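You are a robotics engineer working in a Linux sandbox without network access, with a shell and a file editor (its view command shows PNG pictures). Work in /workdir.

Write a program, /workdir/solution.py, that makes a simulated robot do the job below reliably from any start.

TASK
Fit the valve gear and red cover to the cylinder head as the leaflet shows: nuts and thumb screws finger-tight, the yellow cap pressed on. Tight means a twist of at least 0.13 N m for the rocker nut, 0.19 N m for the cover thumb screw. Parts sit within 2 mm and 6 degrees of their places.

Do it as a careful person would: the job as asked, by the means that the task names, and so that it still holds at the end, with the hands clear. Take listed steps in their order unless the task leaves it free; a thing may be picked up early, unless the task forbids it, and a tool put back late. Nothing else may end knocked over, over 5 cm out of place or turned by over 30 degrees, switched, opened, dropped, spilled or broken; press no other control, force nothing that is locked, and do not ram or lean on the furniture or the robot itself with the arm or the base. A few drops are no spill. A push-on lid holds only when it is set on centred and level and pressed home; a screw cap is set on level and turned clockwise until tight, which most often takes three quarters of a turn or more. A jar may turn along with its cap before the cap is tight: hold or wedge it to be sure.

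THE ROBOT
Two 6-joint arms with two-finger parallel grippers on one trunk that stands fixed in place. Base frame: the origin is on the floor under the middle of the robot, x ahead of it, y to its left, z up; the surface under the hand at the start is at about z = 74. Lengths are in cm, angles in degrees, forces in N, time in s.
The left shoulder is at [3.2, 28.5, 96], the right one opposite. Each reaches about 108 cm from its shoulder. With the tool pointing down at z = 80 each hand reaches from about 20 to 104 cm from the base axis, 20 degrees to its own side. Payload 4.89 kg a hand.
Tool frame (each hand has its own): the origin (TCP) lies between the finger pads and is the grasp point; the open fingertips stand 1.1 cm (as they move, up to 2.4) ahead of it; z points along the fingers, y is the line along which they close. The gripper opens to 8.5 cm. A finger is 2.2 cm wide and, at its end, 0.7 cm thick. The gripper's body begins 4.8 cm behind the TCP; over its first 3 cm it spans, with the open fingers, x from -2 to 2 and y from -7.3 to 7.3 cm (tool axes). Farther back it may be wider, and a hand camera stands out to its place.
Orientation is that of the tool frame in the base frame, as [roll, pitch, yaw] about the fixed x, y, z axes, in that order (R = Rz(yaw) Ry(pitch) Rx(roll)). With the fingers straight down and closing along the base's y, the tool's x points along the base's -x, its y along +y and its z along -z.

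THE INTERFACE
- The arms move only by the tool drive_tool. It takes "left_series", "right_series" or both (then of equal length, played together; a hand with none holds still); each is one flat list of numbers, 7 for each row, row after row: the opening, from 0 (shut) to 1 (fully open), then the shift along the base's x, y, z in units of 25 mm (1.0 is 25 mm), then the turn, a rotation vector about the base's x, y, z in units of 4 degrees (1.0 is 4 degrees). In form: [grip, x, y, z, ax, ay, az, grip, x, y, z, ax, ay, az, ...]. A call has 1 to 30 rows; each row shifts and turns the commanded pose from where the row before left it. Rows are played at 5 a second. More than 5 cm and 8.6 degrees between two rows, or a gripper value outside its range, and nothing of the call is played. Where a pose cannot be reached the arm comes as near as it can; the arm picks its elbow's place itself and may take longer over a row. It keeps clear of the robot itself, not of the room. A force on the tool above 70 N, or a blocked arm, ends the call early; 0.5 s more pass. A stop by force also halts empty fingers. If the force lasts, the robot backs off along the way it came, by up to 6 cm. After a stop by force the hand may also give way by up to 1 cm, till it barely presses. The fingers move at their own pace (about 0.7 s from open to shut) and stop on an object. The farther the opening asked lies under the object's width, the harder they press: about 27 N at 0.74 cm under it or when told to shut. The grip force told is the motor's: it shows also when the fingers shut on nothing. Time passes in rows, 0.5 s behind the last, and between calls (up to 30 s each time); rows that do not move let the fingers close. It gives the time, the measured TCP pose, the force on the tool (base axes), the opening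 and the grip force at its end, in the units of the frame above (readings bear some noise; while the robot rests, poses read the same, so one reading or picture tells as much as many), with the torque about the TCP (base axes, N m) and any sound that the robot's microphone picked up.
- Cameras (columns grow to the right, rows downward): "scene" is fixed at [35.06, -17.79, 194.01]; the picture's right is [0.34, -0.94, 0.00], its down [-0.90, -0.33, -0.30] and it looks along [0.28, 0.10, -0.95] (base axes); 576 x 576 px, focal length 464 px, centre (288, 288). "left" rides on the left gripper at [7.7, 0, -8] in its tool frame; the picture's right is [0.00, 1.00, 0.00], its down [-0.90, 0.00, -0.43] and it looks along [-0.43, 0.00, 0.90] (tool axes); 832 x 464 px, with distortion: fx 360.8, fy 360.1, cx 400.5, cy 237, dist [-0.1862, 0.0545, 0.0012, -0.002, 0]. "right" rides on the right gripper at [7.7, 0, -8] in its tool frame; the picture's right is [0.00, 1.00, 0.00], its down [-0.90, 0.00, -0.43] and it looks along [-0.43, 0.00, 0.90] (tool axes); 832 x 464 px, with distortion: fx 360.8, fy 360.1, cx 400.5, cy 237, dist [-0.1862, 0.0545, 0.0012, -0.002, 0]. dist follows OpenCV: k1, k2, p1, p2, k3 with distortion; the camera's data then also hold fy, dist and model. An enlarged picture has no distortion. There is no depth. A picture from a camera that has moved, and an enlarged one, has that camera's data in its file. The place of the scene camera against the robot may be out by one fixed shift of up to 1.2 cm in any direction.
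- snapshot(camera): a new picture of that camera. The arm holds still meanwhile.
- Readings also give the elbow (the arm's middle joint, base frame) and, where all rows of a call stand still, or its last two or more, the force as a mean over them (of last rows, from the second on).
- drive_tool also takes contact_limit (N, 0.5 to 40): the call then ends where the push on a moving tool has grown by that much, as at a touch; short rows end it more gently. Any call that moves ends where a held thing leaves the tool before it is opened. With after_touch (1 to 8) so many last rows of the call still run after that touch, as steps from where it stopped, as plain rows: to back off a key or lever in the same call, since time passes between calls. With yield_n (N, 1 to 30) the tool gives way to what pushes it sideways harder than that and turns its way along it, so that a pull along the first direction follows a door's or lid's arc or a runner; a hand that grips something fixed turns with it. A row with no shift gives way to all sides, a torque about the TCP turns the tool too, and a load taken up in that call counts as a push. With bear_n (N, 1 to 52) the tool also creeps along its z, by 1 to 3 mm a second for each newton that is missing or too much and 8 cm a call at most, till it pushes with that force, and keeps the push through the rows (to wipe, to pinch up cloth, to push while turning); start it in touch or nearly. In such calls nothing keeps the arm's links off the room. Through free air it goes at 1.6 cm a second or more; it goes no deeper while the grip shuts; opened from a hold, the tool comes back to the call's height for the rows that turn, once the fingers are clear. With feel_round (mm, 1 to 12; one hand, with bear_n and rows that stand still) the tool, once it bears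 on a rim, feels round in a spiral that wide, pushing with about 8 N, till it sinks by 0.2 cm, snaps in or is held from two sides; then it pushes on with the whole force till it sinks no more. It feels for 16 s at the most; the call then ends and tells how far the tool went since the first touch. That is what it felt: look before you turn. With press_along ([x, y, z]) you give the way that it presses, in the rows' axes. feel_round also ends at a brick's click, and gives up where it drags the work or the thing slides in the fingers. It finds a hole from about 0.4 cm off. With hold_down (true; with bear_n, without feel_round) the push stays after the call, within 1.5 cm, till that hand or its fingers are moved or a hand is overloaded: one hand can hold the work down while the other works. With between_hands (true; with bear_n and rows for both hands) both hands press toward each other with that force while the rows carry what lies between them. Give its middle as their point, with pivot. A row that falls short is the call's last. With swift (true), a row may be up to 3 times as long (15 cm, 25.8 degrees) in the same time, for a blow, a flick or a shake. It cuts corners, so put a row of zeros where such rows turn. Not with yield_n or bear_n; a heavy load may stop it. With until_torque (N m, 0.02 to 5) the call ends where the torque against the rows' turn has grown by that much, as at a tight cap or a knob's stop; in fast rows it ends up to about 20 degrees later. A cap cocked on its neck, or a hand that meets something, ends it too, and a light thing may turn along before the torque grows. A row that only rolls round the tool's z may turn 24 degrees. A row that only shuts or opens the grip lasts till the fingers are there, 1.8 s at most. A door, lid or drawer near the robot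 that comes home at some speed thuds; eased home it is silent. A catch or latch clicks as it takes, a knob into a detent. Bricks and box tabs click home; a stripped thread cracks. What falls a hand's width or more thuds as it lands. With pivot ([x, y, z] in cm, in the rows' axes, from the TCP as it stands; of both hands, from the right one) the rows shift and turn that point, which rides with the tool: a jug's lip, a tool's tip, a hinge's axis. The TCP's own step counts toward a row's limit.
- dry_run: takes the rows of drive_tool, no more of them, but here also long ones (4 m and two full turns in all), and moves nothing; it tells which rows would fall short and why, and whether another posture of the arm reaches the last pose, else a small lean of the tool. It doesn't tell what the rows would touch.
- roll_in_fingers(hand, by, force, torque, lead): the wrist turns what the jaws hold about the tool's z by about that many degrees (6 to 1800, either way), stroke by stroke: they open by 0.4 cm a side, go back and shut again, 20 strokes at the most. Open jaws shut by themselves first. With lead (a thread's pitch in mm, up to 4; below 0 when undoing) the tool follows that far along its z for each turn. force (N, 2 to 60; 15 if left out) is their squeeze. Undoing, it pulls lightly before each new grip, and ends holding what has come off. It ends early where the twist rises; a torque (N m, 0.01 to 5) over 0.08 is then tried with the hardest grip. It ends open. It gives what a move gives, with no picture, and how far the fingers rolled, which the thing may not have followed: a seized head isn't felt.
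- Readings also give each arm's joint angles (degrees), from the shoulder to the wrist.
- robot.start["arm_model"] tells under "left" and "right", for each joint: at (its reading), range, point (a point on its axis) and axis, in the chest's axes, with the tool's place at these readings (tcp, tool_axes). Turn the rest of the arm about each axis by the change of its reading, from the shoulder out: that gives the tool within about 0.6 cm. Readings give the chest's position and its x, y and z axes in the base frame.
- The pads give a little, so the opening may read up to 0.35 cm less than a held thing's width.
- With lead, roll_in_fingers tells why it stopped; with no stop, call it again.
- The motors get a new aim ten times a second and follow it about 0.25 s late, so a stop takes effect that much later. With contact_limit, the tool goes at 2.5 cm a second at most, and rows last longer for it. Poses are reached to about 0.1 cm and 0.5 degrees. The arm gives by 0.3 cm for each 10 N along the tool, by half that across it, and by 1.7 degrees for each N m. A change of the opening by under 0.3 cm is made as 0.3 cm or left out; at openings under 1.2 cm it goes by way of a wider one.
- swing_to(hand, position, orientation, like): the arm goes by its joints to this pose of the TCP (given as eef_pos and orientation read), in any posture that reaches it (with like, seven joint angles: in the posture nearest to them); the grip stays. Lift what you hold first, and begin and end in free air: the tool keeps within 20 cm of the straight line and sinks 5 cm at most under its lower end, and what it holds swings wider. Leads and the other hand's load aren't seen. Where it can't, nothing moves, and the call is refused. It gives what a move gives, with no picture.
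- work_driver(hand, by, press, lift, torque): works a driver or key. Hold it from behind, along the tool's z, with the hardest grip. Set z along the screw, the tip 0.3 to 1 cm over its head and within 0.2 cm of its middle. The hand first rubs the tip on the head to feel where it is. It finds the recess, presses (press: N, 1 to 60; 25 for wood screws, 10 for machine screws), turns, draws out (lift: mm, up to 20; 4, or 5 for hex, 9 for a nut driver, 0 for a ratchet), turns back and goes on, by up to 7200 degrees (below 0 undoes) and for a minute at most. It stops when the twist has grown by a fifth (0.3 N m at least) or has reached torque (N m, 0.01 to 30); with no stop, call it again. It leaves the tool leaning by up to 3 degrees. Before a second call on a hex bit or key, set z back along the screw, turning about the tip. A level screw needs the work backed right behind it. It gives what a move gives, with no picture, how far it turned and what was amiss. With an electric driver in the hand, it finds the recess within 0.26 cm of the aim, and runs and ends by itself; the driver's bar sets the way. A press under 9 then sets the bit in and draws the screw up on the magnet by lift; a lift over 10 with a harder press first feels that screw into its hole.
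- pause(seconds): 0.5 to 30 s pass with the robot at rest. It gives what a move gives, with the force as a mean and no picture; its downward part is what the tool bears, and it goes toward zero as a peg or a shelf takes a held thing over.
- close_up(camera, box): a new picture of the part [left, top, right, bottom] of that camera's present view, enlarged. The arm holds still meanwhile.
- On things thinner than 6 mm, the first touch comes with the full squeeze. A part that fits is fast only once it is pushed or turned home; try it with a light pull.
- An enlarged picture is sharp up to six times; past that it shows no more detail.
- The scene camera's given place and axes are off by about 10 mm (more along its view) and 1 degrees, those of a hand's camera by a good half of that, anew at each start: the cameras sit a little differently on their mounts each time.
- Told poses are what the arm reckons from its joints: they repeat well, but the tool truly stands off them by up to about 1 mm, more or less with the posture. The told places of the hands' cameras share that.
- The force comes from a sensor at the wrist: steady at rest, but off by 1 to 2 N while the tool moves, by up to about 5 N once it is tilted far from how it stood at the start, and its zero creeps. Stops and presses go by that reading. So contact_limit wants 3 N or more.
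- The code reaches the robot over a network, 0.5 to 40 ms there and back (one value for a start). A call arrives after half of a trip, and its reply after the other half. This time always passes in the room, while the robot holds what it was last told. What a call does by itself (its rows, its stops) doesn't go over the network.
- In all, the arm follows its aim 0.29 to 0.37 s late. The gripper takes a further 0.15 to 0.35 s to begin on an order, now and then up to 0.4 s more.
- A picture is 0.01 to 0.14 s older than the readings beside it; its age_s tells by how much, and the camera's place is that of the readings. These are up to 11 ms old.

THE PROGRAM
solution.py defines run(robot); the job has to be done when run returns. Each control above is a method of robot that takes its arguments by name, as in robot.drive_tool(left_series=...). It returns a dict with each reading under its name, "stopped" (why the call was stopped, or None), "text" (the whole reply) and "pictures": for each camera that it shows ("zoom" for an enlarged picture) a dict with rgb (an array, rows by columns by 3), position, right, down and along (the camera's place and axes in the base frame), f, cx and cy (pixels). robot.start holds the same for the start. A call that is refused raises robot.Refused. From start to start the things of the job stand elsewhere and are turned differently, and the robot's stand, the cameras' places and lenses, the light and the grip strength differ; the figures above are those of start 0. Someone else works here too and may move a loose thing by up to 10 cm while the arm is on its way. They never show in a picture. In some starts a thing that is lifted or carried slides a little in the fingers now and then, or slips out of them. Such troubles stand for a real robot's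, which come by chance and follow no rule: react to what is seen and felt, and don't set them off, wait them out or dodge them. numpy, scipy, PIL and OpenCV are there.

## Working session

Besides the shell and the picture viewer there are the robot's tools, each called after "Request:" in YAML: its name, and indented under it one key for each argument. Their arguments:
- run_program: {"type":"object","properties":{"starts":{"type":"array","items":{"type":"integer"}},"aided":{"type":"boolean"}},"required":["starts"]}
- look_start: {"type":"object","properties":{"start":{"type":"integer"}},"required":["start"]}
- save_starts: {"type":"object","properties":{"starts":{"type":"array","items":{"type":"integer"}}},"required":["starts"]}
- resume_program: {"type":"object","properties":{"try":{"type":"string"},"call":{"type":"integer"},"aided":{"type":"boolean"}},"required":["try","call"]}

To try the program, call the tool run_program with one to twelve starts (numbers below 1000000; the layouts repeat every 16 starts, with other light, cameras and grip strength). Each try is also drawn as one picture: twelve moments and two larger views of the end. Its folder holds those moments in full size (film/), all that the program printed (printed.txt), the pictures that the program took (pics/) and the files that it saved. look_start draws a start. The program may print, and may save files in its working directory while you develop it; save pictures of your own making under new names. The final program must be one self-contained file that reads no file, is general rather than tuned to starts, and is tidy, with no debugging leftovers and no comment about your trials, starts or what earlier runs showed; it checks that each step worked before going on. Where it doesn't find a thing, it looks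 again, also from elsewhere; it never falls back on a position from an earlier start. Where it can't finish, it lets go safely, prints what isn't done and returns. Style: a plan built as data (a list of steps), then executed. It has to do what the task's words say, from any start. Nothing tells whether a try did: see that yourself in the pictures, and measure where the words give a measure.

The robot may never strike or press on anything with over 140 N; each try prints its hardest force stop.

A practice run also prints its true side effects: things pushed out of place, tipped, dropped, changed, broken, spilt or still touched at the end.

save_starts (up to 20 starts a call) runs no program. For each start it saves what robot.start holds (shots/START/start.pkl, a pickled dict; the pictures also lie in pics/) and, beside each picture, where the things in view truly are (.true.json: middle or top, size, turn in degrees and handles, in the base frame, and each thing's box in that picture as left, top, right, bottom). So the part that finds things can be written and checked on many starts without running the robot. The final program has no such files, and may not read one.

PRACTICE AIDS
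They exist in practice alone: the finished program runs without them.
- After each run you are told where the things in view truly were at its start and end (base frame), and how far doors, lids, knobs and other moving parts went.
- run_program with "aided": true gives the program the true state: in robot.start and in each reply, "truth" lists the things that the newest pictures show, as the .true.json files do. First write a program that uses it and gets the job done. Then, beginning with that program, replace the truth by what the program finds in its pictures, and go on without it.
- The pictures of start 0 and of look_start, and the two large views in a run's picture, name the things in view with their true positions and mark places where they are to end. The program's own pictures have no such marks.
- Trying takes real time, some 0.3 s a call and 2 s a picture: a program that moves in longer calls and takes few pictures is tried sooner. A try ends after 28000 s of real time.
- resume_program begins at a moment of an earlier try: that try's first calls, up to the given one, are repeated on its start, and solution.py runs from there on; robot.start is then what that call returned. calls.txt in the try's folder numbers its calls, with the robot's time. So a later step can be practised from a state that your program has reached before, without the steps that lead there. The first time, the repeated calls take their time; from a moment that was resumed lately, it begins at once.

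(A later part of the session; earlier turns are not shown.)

View /workdir/view/a.png

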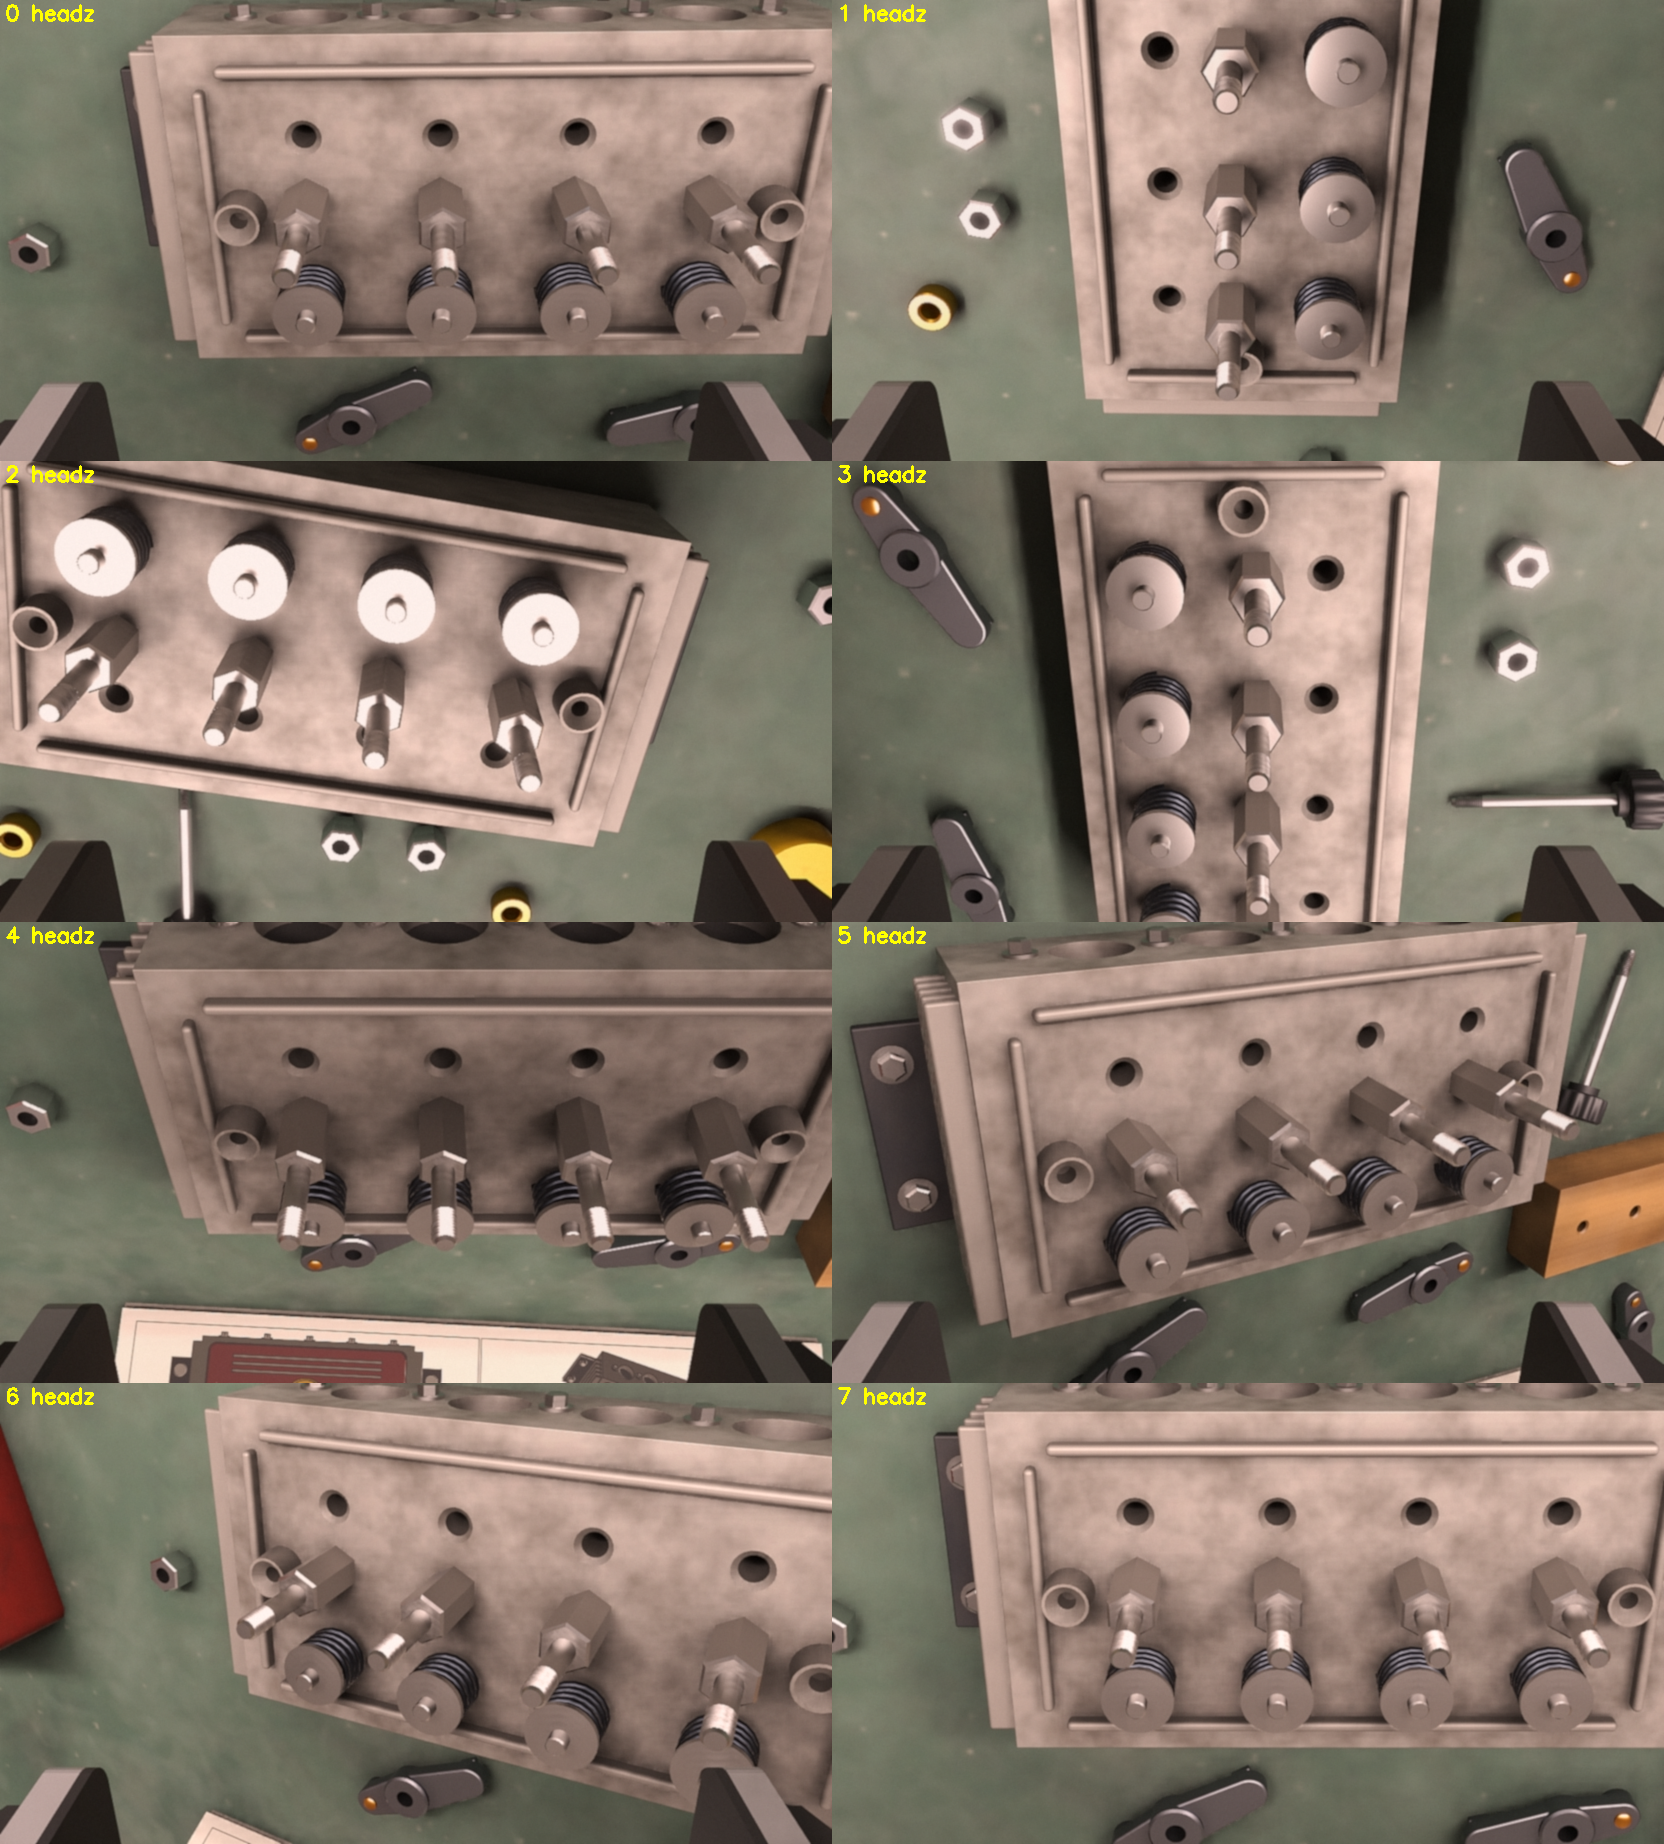

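View /workdir/view/b.png

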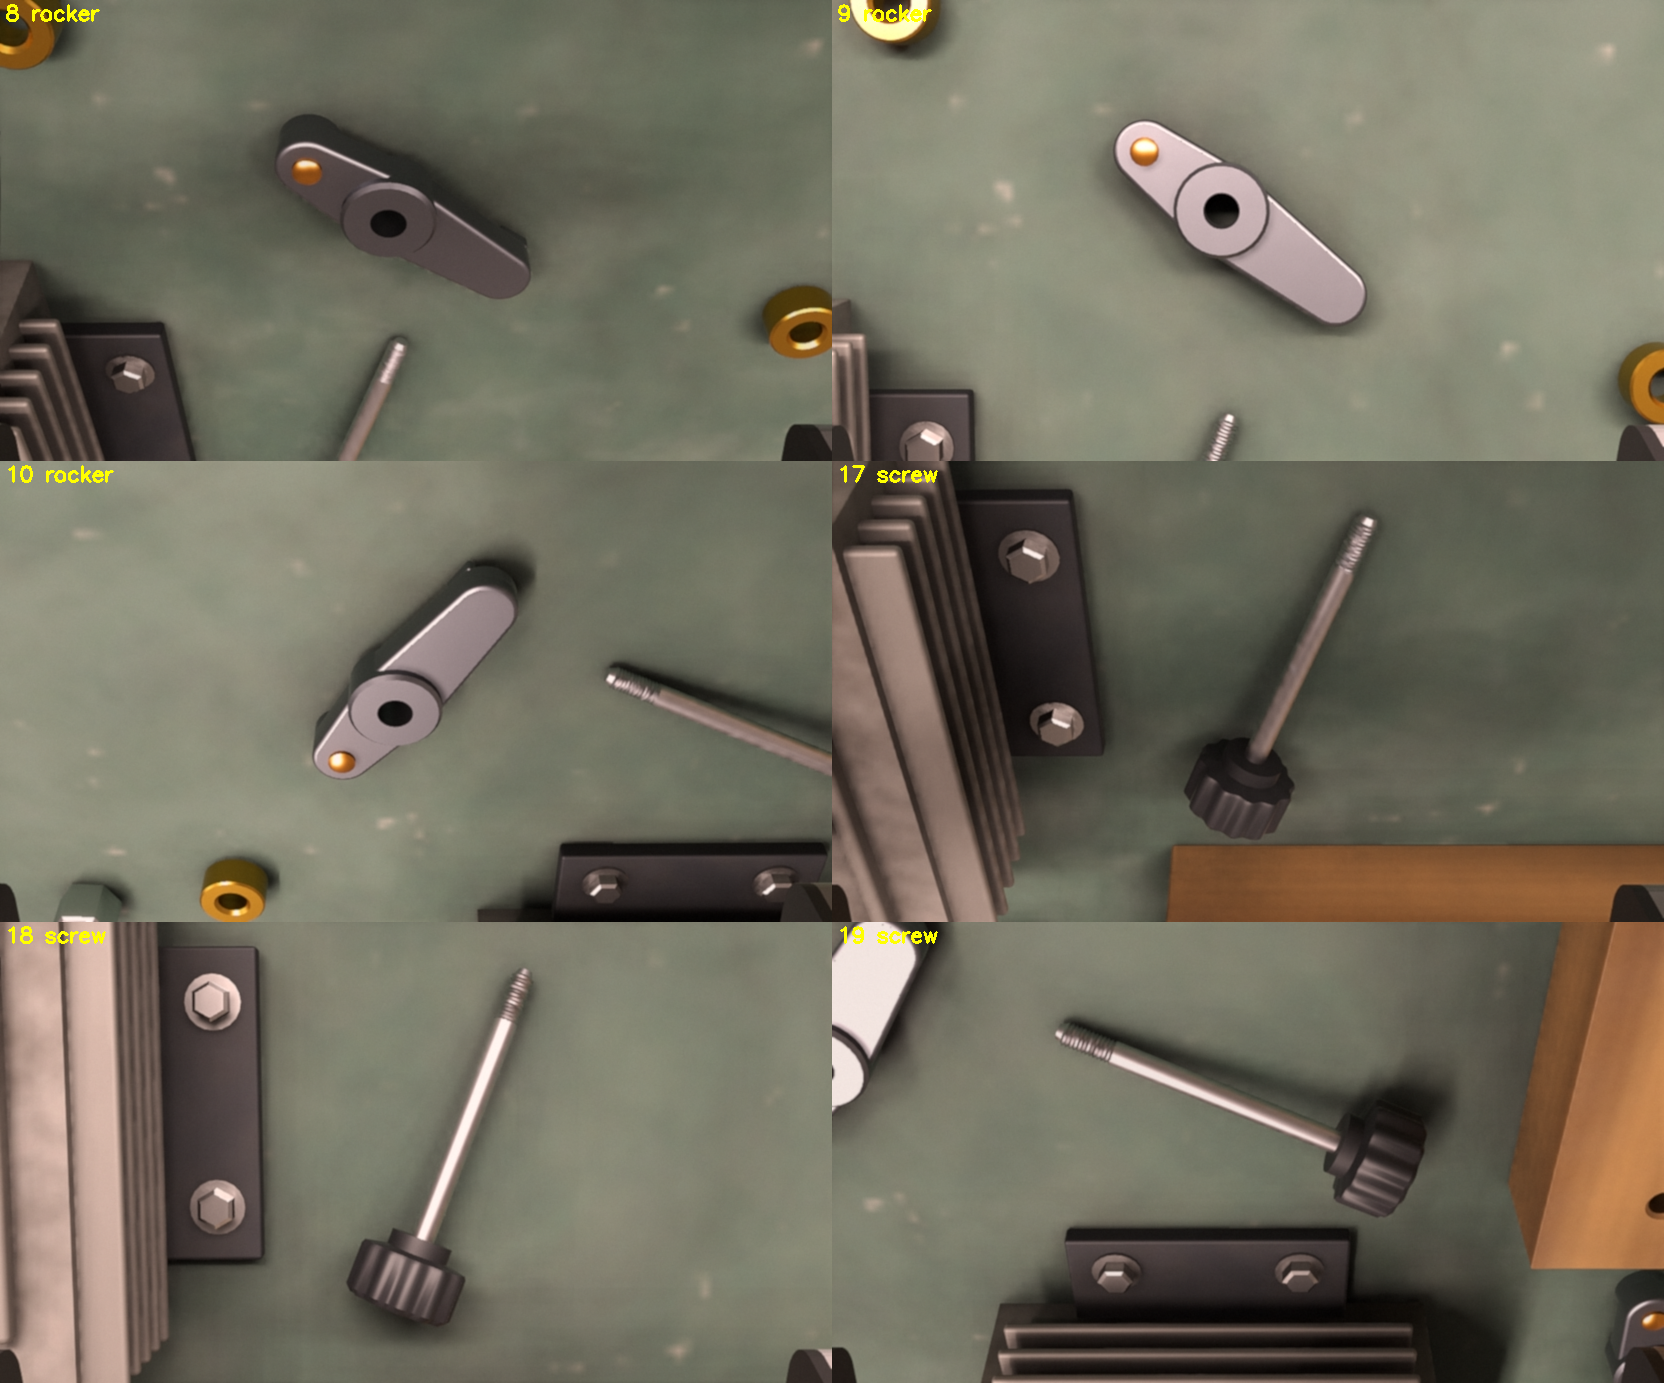

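View /workdir/view/c.png

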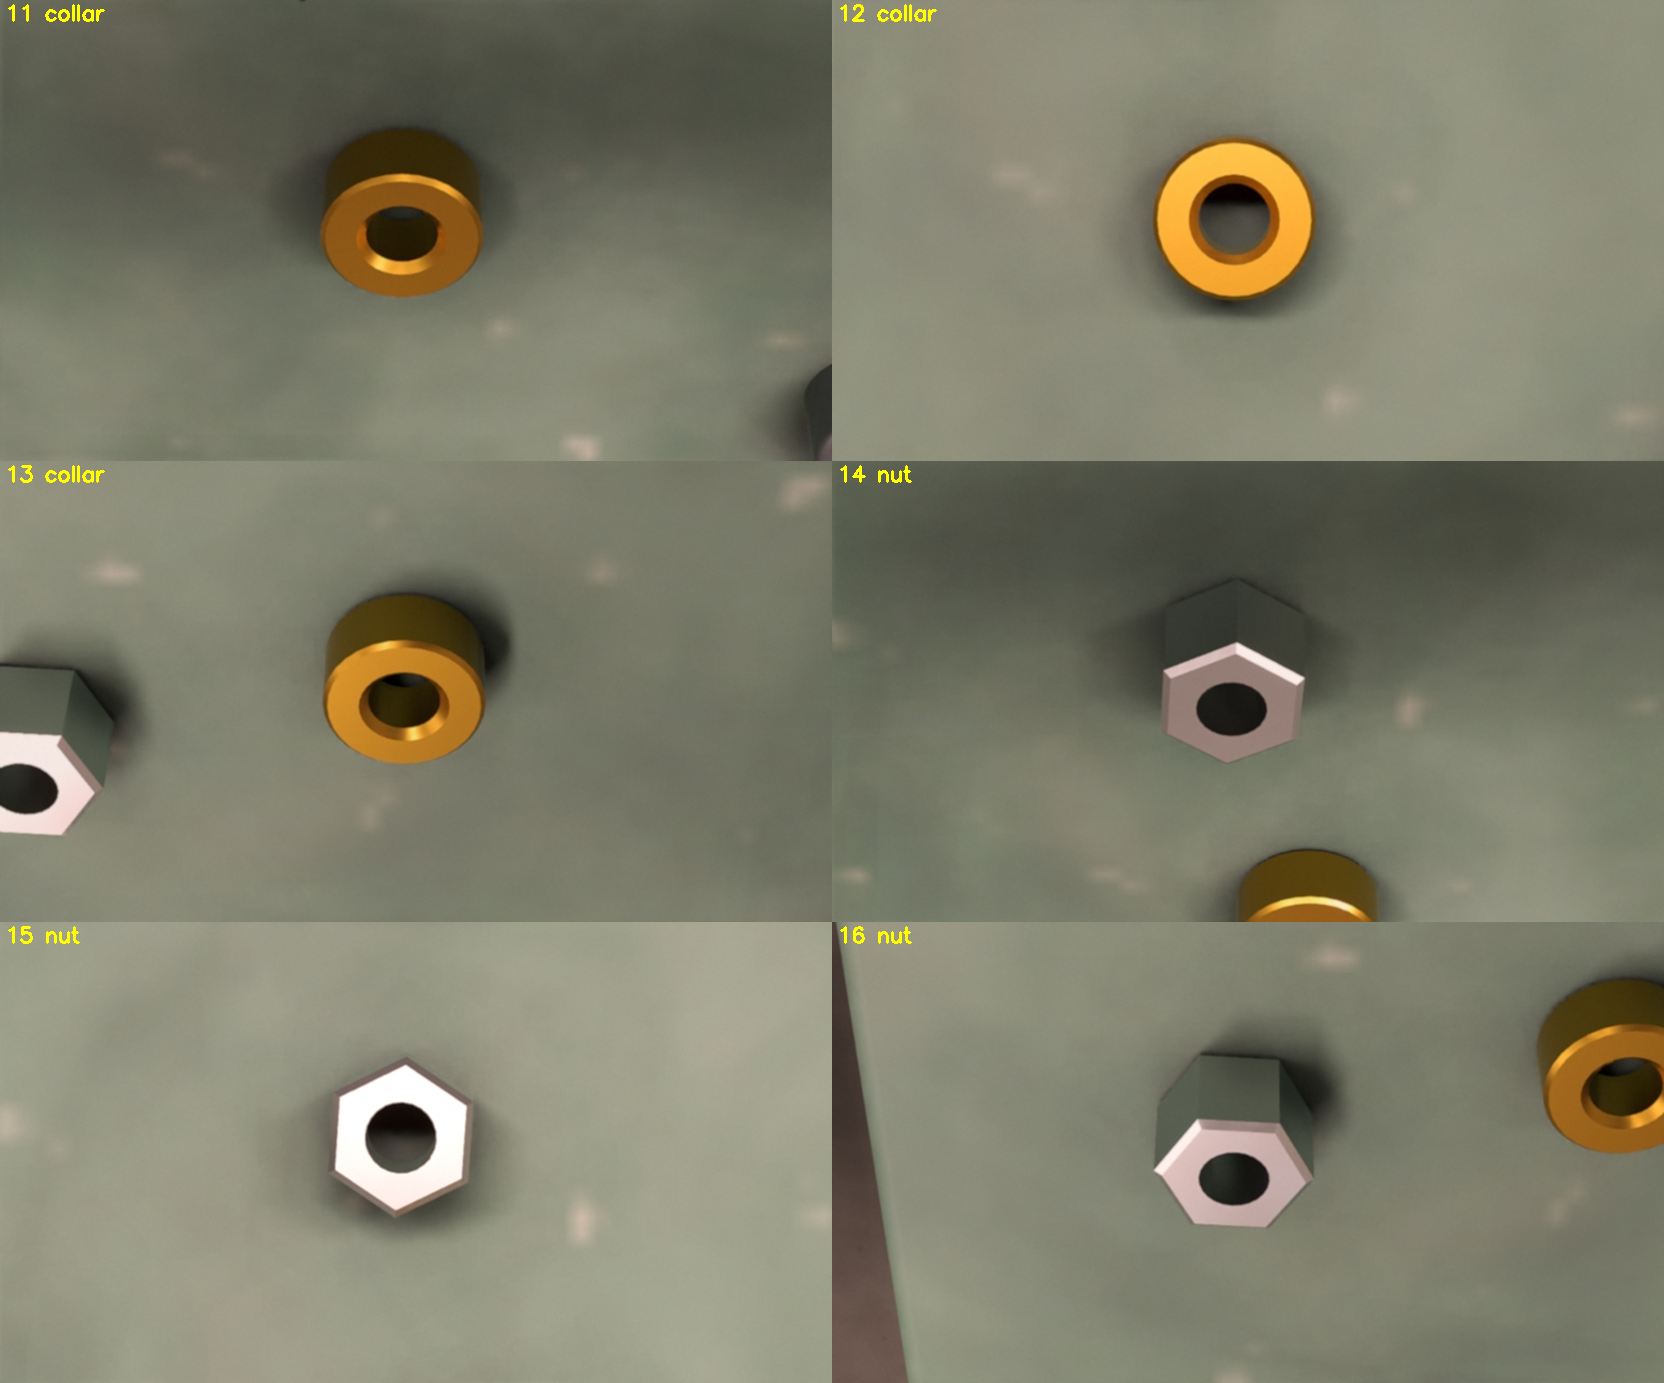

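View /workdir/view/d.png

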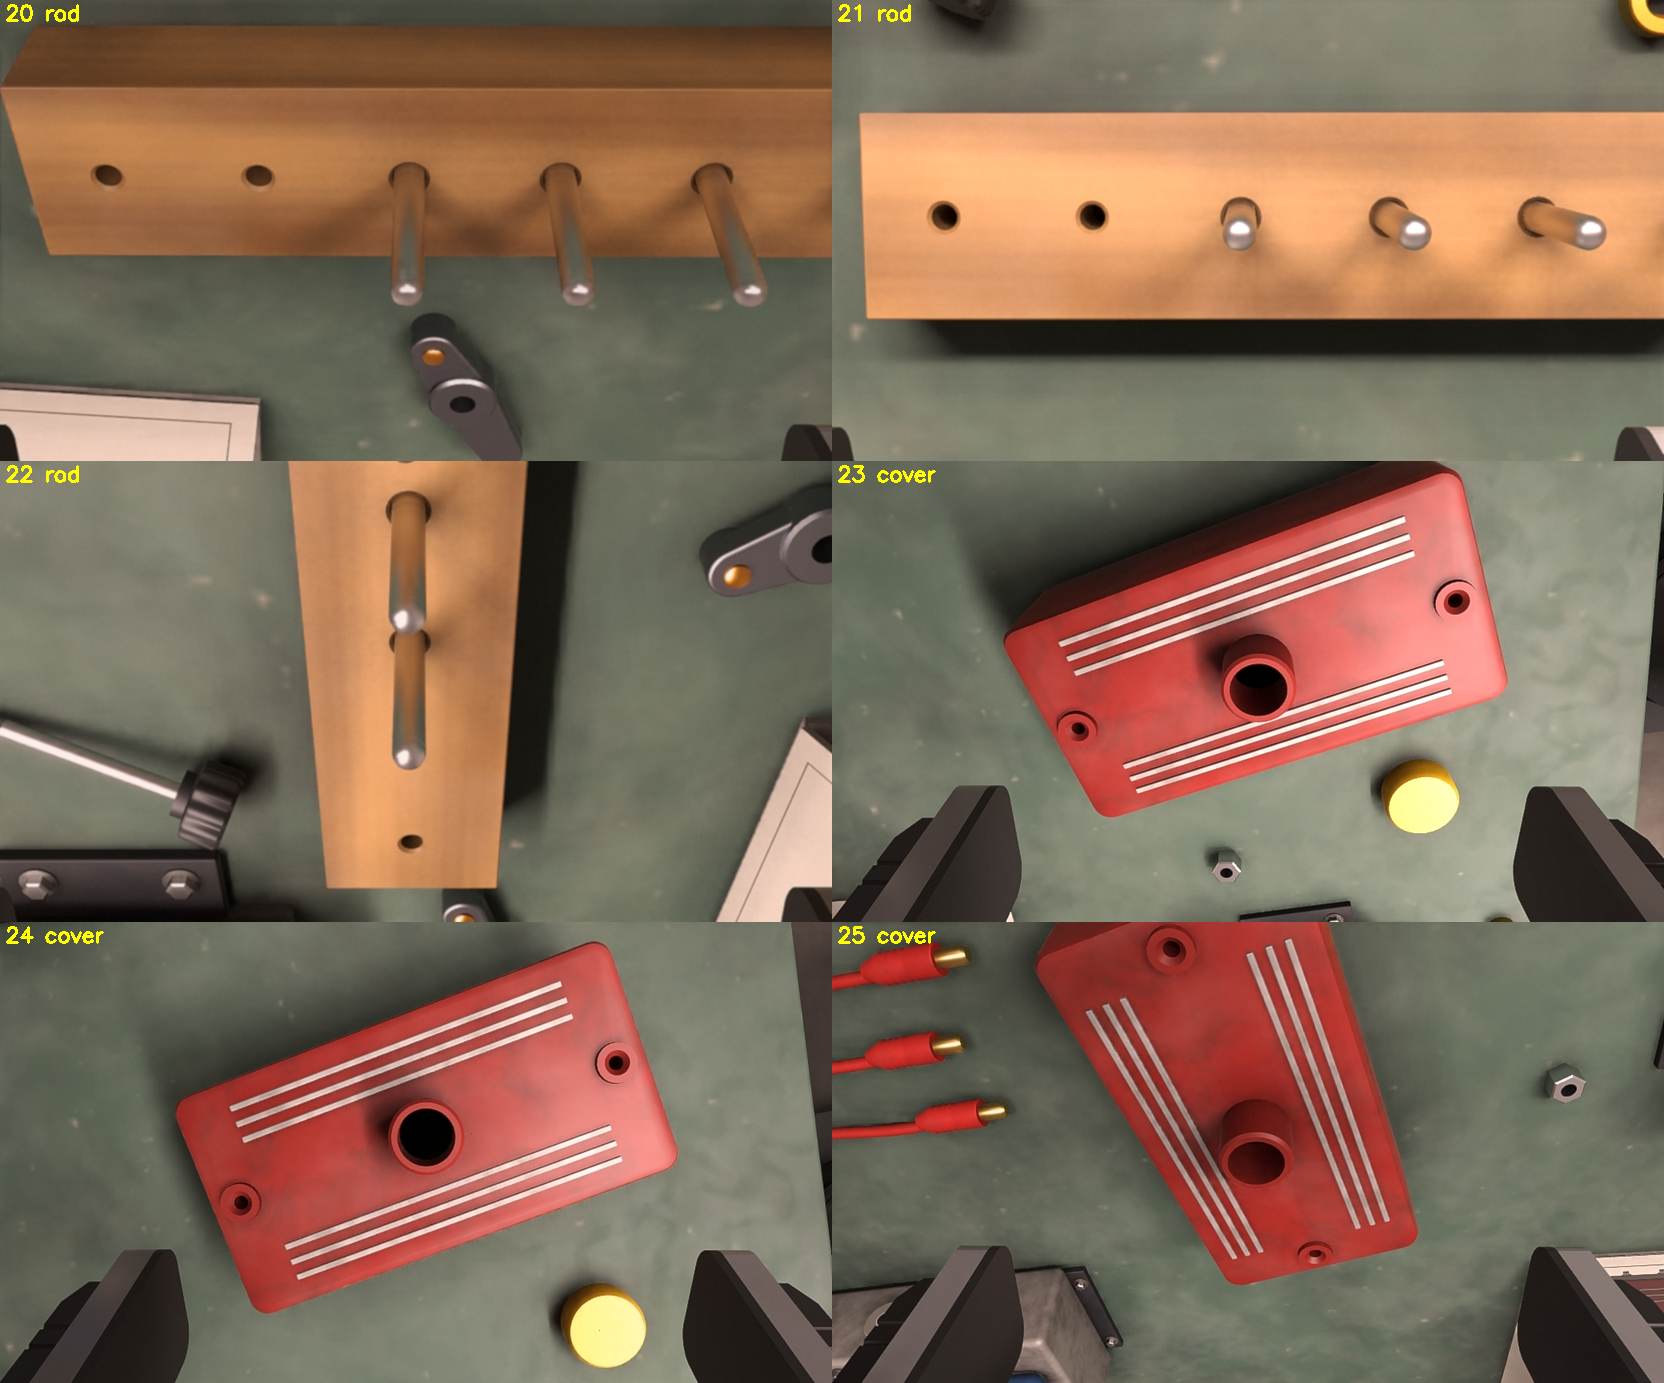

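View /workdir/view/e.png

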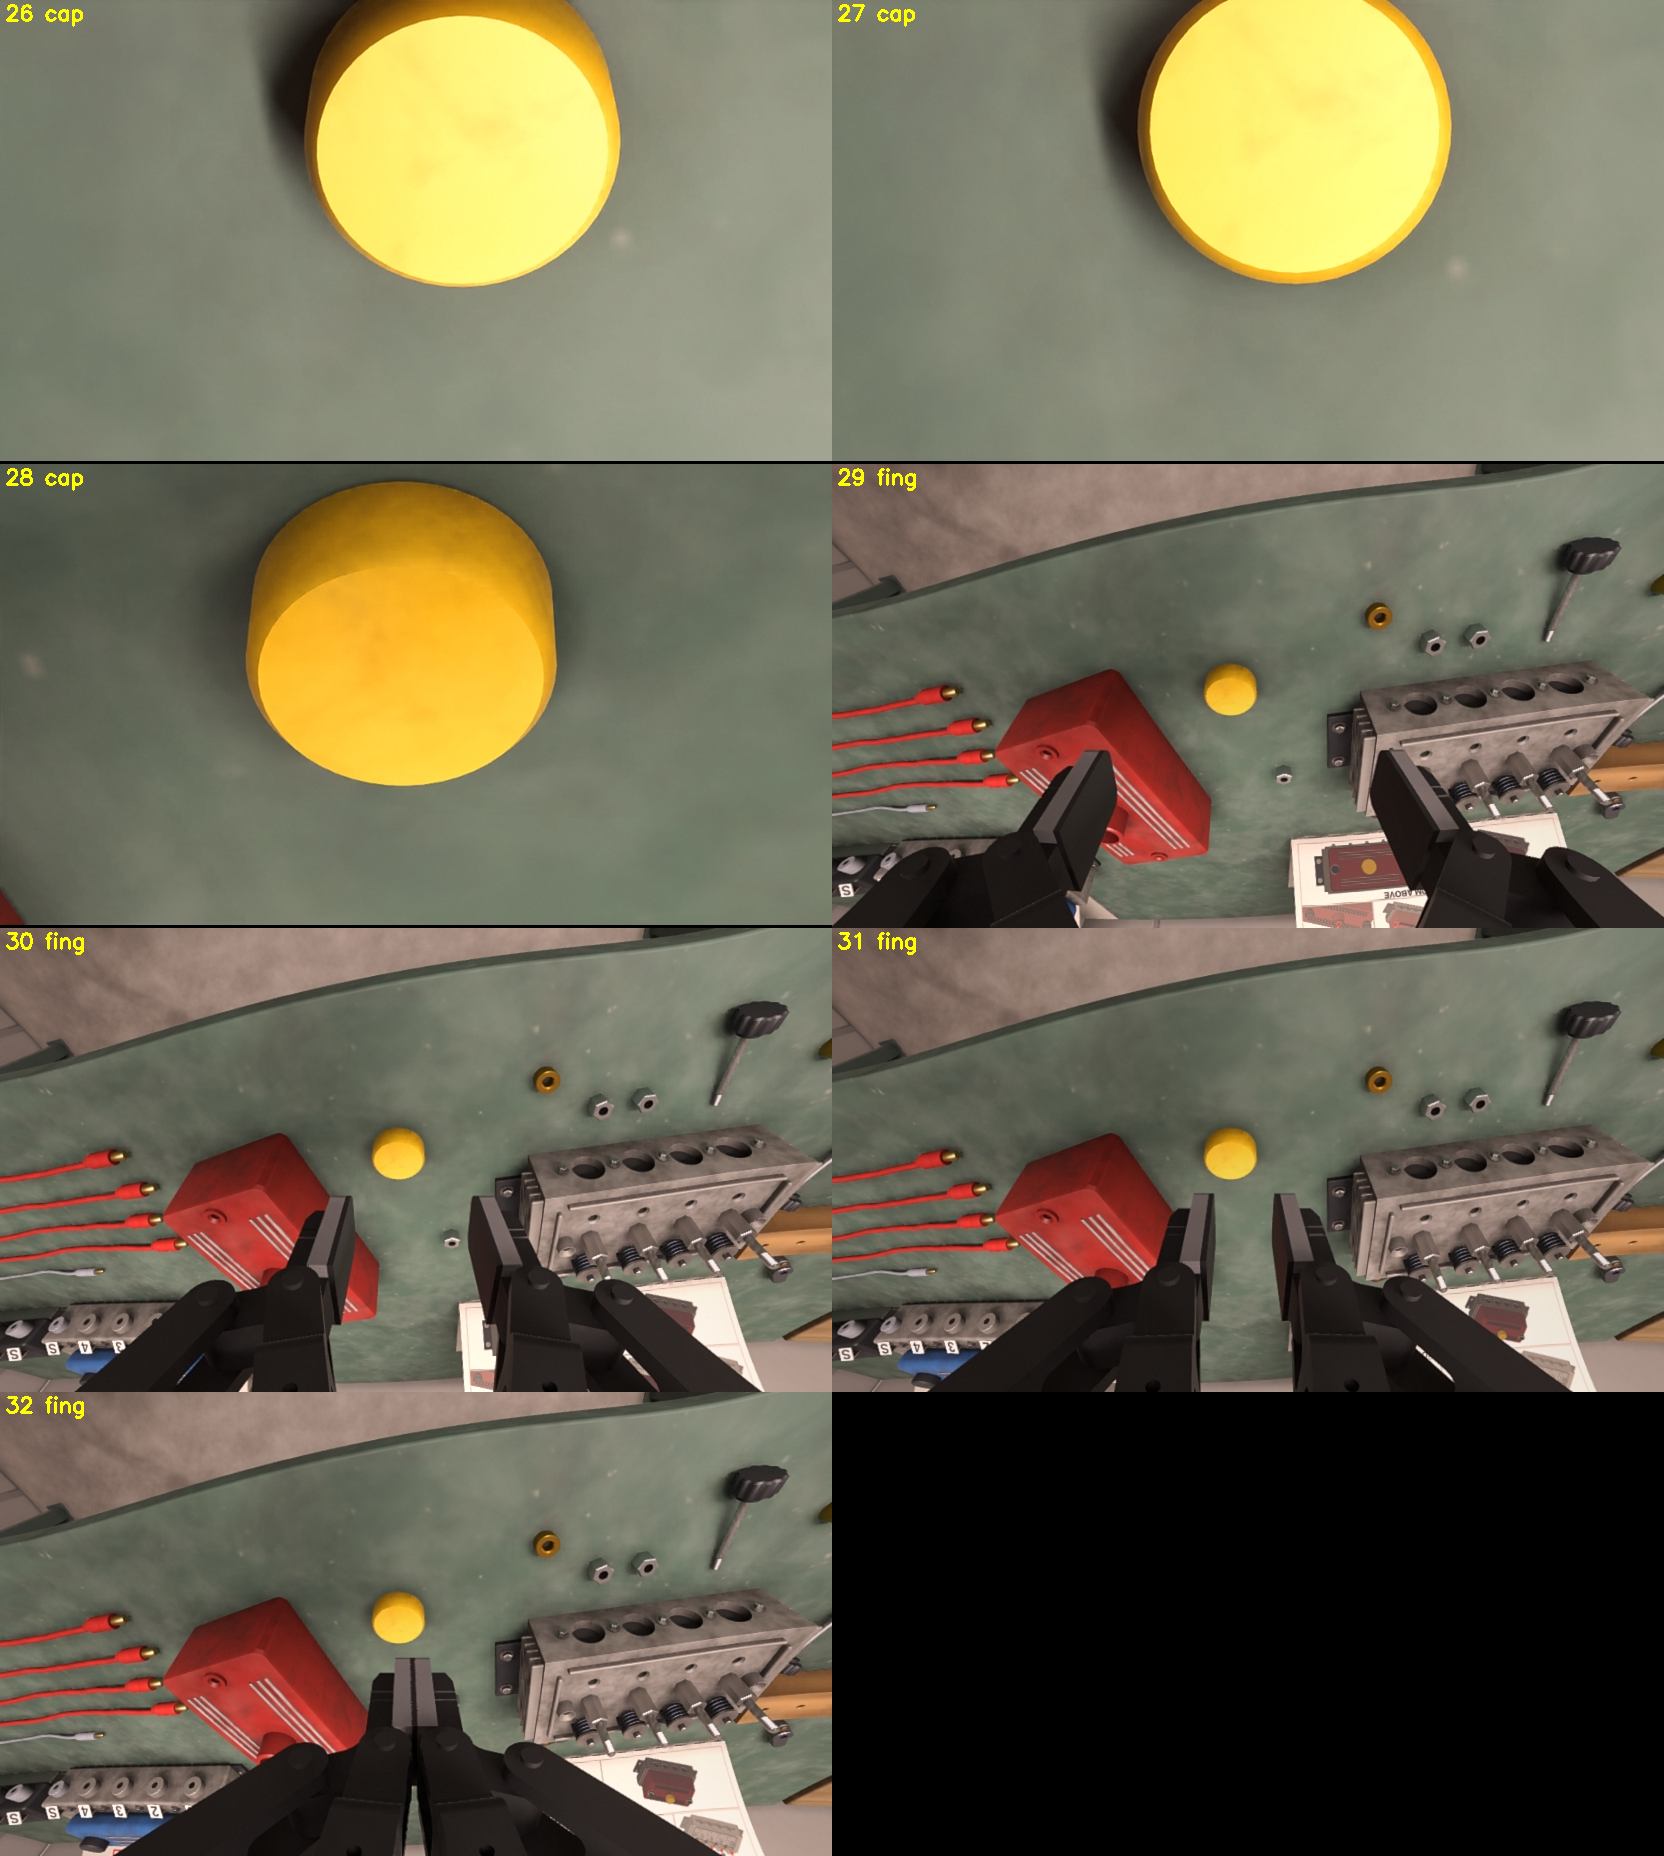

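```bash
cd /workdir; cat > dev/geo0.py <<'EOF'
import numpy as np,cv2,pickle
from scipy.spatial.transform import Rotation as Rot
from scipy.optimize import least_squares
from scipy.ndimage import map_coordinates
np.set_printoptions(precision=3,suppress=True,linewidth=200)
def cam(pic,corr=np.zeros(6)):
    A=np.array([pic['right'],pic['down'],pic['along']],float).T
    U,_,V=np.linalg.svd(A);A=U@V
    return np.array(pic['position'])+A@corr[:3],A@Rot.from_rotvec(corr[3:],degrees=True).as_matrix()
def proj(pic,P,corr=np.zeros(6)):
    o,A=cam(pic,corr);c=(np.asarray(P)-o)@A
    return c[...,:2]/c[...,2:]*pic['f']+[pic['cx'],pic['cy']]
def ray(pic,u,corr=np.zeros(6)):
    o,A=cam(pic,corr);d=A@np.array([(u[0]-pic['cx'])/pic['f'],(u[1]-pic['cy'])/pic['f'],1]);return o,d/np.linalg.norm(d)
def tri(obs,corr=np.zeros(6)):
    M=np.zeros((3,3));b=np.zeros(3)
    for pic,u in obs:
        o,d=ray(pic,u,corr);Q=np.eye(3)-np.outer(d,d);M+=Q;b+=Q@o
    return np.linalg.solve(M,b)
def plane(pic,u,z,corr=np.zeros(6)):
    o,d=ray(pic,u,corr);return o+d*(z-o[2])/d[2]
EOF
cat > dev/t1.py <<'EOF'
import sys;sys.path.insert(0,'dev')
from geo0 import *
L=pickle.load(open('runs/006_start2/log.pkl','rb'));p=[e['pic'] for e in L]
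for e in L[:8]: 
    o,A=cam(e['pic']);print(e['R'].T@(o-e['p']),(e['R'].T@A)[:,2],e['pic']['f'],e['pic']['cx'],e['pic']['cy'],np.array(e['box']),e['pic']['rgb'].shape)
pts={'h0':{0:(303,135),4:(300,136),5:(291,151),6:(337,120),7:(304,130),3:(484,441)},
'h1':{0:(440,133),4:(443,136),5:(422,131),6:(457,139),7:(446,130),3:(487,344),1:(335,296)},
'h2':{0:(577,131),4:(586,136),5:(536,114),6:(595,161),7:(588,130),3:(489,236),1:(332,182)},
'h3':{0:(714,130),4:(730,136),5:(637,98),6:(754,185),7:(730,130),3:(493,111),1:(328,49)},
's0':{0:(286,276),4:(289,317),5:(358,294),6:(248,243),7:(291,274),2:(530,321)},
's1':{0:(445,274),4:(445,317),5:(502,263),6:(381,274),7:(448,274),2:(375,298),1:(396,391),3:(427,443)},
's2':{0:(604,271),4:(601,318),5:(627,230),6:(535,313),7:(607,274),2:(214,274),1:(394,260),3:(426,321)},
's3':{0:(764,269),4:(759,318),5:(735,207),6:(717,355),7:(765,274),2:(49,251),1:(394,102),3:(425,174)},
'v1':{0:(441,322),5:(448,314),6:(424,327),7:(445,324),2:(395,149),1:(498,336),3:(327,385)},
'b0':{0:(237,224),4:(237,218),5:(235,258),7:(234,222),2:(581,251)},
'b1':{0:(783,219),4:(784,219),7:(798,222),2:(36,168),3:(411,52)},
'c0':{0:(153,37),4:(134,48),5:(127,60),6:(218,15),7:(153,30)},
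'c1':{0:(199,357),4:(208,311),5:(180,414),6:(249,308),7:(185,363),2:(690,81),1:(565,401)}}
names=list(pts)
X0=np.array([tri([(p[i],u) for i,u in pts[n].items()]) for n in names])
def f(x):
    X=x[6:].reshape(-1,3)
    return np.concatenate([proj(p[i],X[k],x[:6])-u for k,n in enumerate(names) for i,u in pts[n].items()])
r=least_squares(f,np.r_[np.zeros(6),X0.ravel()],loss='soft_l1')
print(r.x[:6],np.sqrt(np.mean(r.fun**2)))
for n,X in zip(names,r.x[6:].reshape(-1,3)):print(n,X)
EOF
python3 dev/t1.py
```

```text
[ 7.72  -0.027 -7.96 ] [-0.431  0.002  0.902] 810.8 414.0 230.8 [227.98  140.805 573.218 333.341] (461, 832, 3)
[ 7.686 -0.011 -7.983] [-0.429 -0.001  0.903] 809.2 412.1 230.1 [228.481 140.903 574.194 333.705] (461, 832, 3)
[ 7.626 -0.009 -7.993] [-0.429 -0.002  0.903] 810.8 418.5 228.5 [226.13  141.608 571.561 334.252] (461, 832, 3)
[ 7.726  0.006 -7.953] [-0.432 -0.001  0.902] 809.6 413.9 233.6 [227.782 139.474 573.467 332.26 ] (461, 832, 3)
[ 7.71  -0.007 -7.992] [-0.43   0.     0.903] 809.6 413.1 230.6 [228.093 140.688 573.753 333.46 ] (461, 832, 3)
[ 7.731  0.029 -7.969] [-0.432  0.001  0.902] 810.8 412.9 228.5 [228.487 141.733 573.581 334.189] (461, 832, 3)
[ 7.713  0.006 -7.99 ] [-0.431  0.001  0.902] 808.8 414.9 233.7 [227.189 139.268 573.26  332.269] (461, 832, 3)
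[ 7.72   0.006 -7.97 ] [-0.432  0.     0.902] 1192.4 412.9 229.3 [279.952 169.882 522.114 304.934] (461, 832, 3)
[ 0.259  0.064 -0.414  0.064 -0.334  0.211] 66.969058977001
h0 [64.024 -5.189 79.551]
h1 [64.039 -0.394 79.583]
h2 [64.07   4.394 79.545]
h3 [64.075  9.191 79.563]
s0 [66.472 -5.213 85.368]
s1 [66.516 -0.423 85.373]
s2 [66.538  4.381 85.357]
s3 [66.556  9.183 85.369]
v1 [69.947 -0.447 82.464]
b0 [66.914 -7.632 80.671]
b1 [67.007 11.641 80.623]
c0 [60.457 -9.912 79.744]
c1 [ 73.286 -10.052  79.523]
```

```bash
cd /workdir; cat > dev/t2.py <<'EOF'
import sys;sys.path.insert(0,'dev')
from geo0 import *
L=pickle.load(open('runs/006_start2/log.pkl','rb'));p=[e['pic'] for e in L]
A0=np.array([[0,1,0],[-.9026,0,-.4305],[-.4305,0,.9026]]).T
for e in L: 
    o,A=cam(e['pic']);d=e['R'].T@(o-e['p'])-[7.7,0,-8];w=Rot.from_matrix(e['R'].T@A@A0.T).as_rotvec(degrees=True);print(e['side'][0],e['tag'][:4],d,e['R']@d,w,e['R']@w)
for s in range(8):
    d=pickle.load(open(f'shots/{s}/start.pkl','rb'))
    for side in('left','right'):
        R=Rot.from_euler('xyz',d[side+'_orientation'],degrees=True).as_matrix();o,A=cam(d['pictures'][side])
        print(s,side,R.T@(o-d[side+'_eef_pos']),Rot.from_matrix(R.T@A@A0.T).as_rotvec(degrees=True))
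EOF
python3 dev/t2.py
```

```text
l head [ 0.02  -0.027  0.04 ] [-0.02  -0.027 -0.04 ] [-0.149 -0.063  0.026] [ 0.149 -0.065 -0.026]
l head [-0.014 -0.011  0.017] [-0.011 -0.014 -0.016] [-0.008  0.103  0.105] [ 0.103 -0.008 -0.106]
l head [-0.074 -0.009  0.007] [-0.074 -0.004 -0.007] [0.062 0.098 0.119] [ 0.078 -0.087 -0.119]
l head [0.026 0.006 0.047] [-0.006 -0.026 -0.047] [ 0.04  -0.103  0.058] [ 0.102 -0.041 -0.058]
l head [ 0.01  -0.007  0.008] [-0.007 -0.007 -0.011] [-0.05   0.004  0.076] [ 0.072  0.004 -0.054]
l head [0.031 0.029 0.031] [-0.031  0.04  -0.015] [-0.064 -0.098  0.006] [ 0.064 -0.086 -0.047]
l head [0.013 0.006 0.01 ] [-0.013  0.001 -0.012] [-0.11  -0.033  0.104] [ 0.111 -0.074 -0.08 ]
l head [0.02  0.006 0.03 ] [-0.02   0.006 -0.03 ] [-0.065 -0.064  0.098] [ 0.065 -0.064 -0.098]
l rock [0.005 0.014 0.01 ] [-0.002  0.014 -0.011] [-0.073 -0.038  0.117] [ 0.101 -0.039 -0.094]
l rock [-0.029 -0.015  0.054] [ 0.009 -0.015 -0.061] [-0.091 -0.005  0.049] [ 0.068 -0.004 -0.077]
l rock [ 0.017 -0.015  0.058] [-0.015  0.002 -0.061] [-0.005  0.06   0.077] [ 0.06  -0.025 -0.073]
l coll [0.05  0.009 0.026] [-0.042  0.009 -0.038] [-0.052 -0.062  0.065] [ 0.067 -0.062 -0.049]
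l coll [-0.039 -0.01   0.051] [ 0.019 -0.01  -0.061] [-0.13   0.025  0.02 ] [ 0.115  0.025 -0.063]
l coll [ 0.021 -0.027  0.033] [-0.027  0.012 -0.038] [-0.016  0.074  0.043] [ 0.074 -0.027 -0.037]
l nut [-0.005 -0.017  0.013] [ 0.008 -0.017 -0.011] [-0.123  0.039  0.029] [0.126 0.039 0.004]
l nut [-0.006 -0.006  0.039] [-0.008 -0.006 -0.039] [-0.151 -0.058  0.05 ] [ 0.125 -0.058 -0.099]
l nut [-0.007 -0.044  0.045] [-0.044 -0.018 -0.041] [0.001 0.091 0.065] [ 0.091 -0.016 -0.063]
l scre [ 0.069 -0.035  0.017] [-0.062 -0.035 -0.034] [-0.089 -0.071  0.156] [ 0.125 -0.073 -0.128]
l scre [-0.025 -0.001  0.062] [ 0.003 -0.    -0.067] [-0.155 -0.016  0.066] [ 0.124 -0.015 -0.115]
l scre [-0.014 -0.02   0.057] [-0.02  -0.028 -0.051] [-0.016  0.117  0.115] [ 0.117 -0.045 -0.107]
l rod [ 0.025 -0.018  0.046] [-0.012 -0.019 -0.051] [-0.096 -0.013  0.14 ] [ 0.129 -0.014 -0.111]
l rod [-0.047  0.019  0.065] [ 0.023  0.02  -0.077] [-0.12   0.042 -0.008] [ 0.116  0.042 -0.033]
l rod [ 0.01 -0.02  0.03] [-0.021  0.002 -0.031] [-0.018  0.157  0.103] [ 0.157 -0.044 -0.096]
r cove [ 0.15   0.034 -0.04 ] [-0.059 -0.142  0.04 ] [ 0.018 -0.093  0.12 ] [ 0.089 -0.034 -0.12 ]
r cove [ 0.148  0.017 -0.018] [-0.04  -0.128  0.067] [-0.002 -0.087  0.068] [ 0.082 -0.036 -0.065]
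r cove [ 0.036 -0.131 -0.036] [-0.066 -0.121  0.026] [-0.088 -0.007  0.052] [ 0.096 -0.024 -0.027]
r cap [ 0.177  0.025 -0.033] [-0.055 -0.17   0.033] [ 0.06  -0.119  0.098] [ 0.106 -0.08  -0.098]
r cap [ 0.193  0.018 -0.003] [-0.049 -0.174  0.069] [-0.    -0.109  0.083] [ 0.102 -0.047 -0.078]
r cap [ 0.039 -0.089 -0.037] [-0.063 -0.079  0.025] [-0.02  -0.02   0.073] [ 0.035 -0.027 -0.065]
r fing [ 0.038 -0.096 -0.036] [-0.062 -0.086  0.025] [-0.061  0.046  0.063] [ 0.082  0.032 -0.045]
r fing [ 0.038 -0.096 -0.036] [-0.062 -0.086  0.025] [-0.061  0.043  0.058] [ 0.081  0.029 -0.04 ]
r fing [ 0.047 -0.098 -0.039] [-0.072 -0.086  0.025] [-0.063  0.046  0.057] [ 0.083  0.032 -0.038]
r fing [ 0.038 -0.096 -0.036] [-0.062 -0.086  0.025] [-0.063  0.046  0.057] [ 0.083  0.032 -0.038]
0 left [ 7.704 -0.027 -7.987] [0.067 0.108 0.043]
0 right [ 7.61 -0.08 -8.07] [0.036 0.108 0.056]
1 left [ 7.73  0.   -7.97] [ 0.039  0.046 -0.012]
1 right [ 7.766 -0.101 -8.083] [ 0.062  0.057 -0.022]
2 left [ 7.724 -0.03  -7.957] [-0.086 -0.074  0.059]
2 right [ 7.79 -0.11 -8.03] [-0.123 -0.064  0.051]
3 left [ 7.736 -0.01  -7.994] [-0.054  0.041  0.064]
3 right [ 7.71 -0.1  -8.06] [-0.006  0.018  0.043]
4 left [ 7.69 -0.   -7.98] [-0.01  -0.082  0.07 ]
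4 right [ 7.62 -0.09 -8.09] [-0.048 -0.064  0.028]
5 left [ 7.65  0.01 -7.98] [0.04  0.069 0.087]
5 right [ 7.65  0.09 -8.04] [-0.009  0.087  0.092]
6 left [ 7.73  0.02 -7.96] [ 0.02  -0.113  0.004]
6 right [ 7.79 -0.1  -8.11] [-0.013 -0.051 -0.051]
7 left [ 7.674 -0.007 -7.987] [0.021 0.067 0.059]
7 right [ 7.62  0.09 -8.06] [-0.005  0.038  0.062]
```

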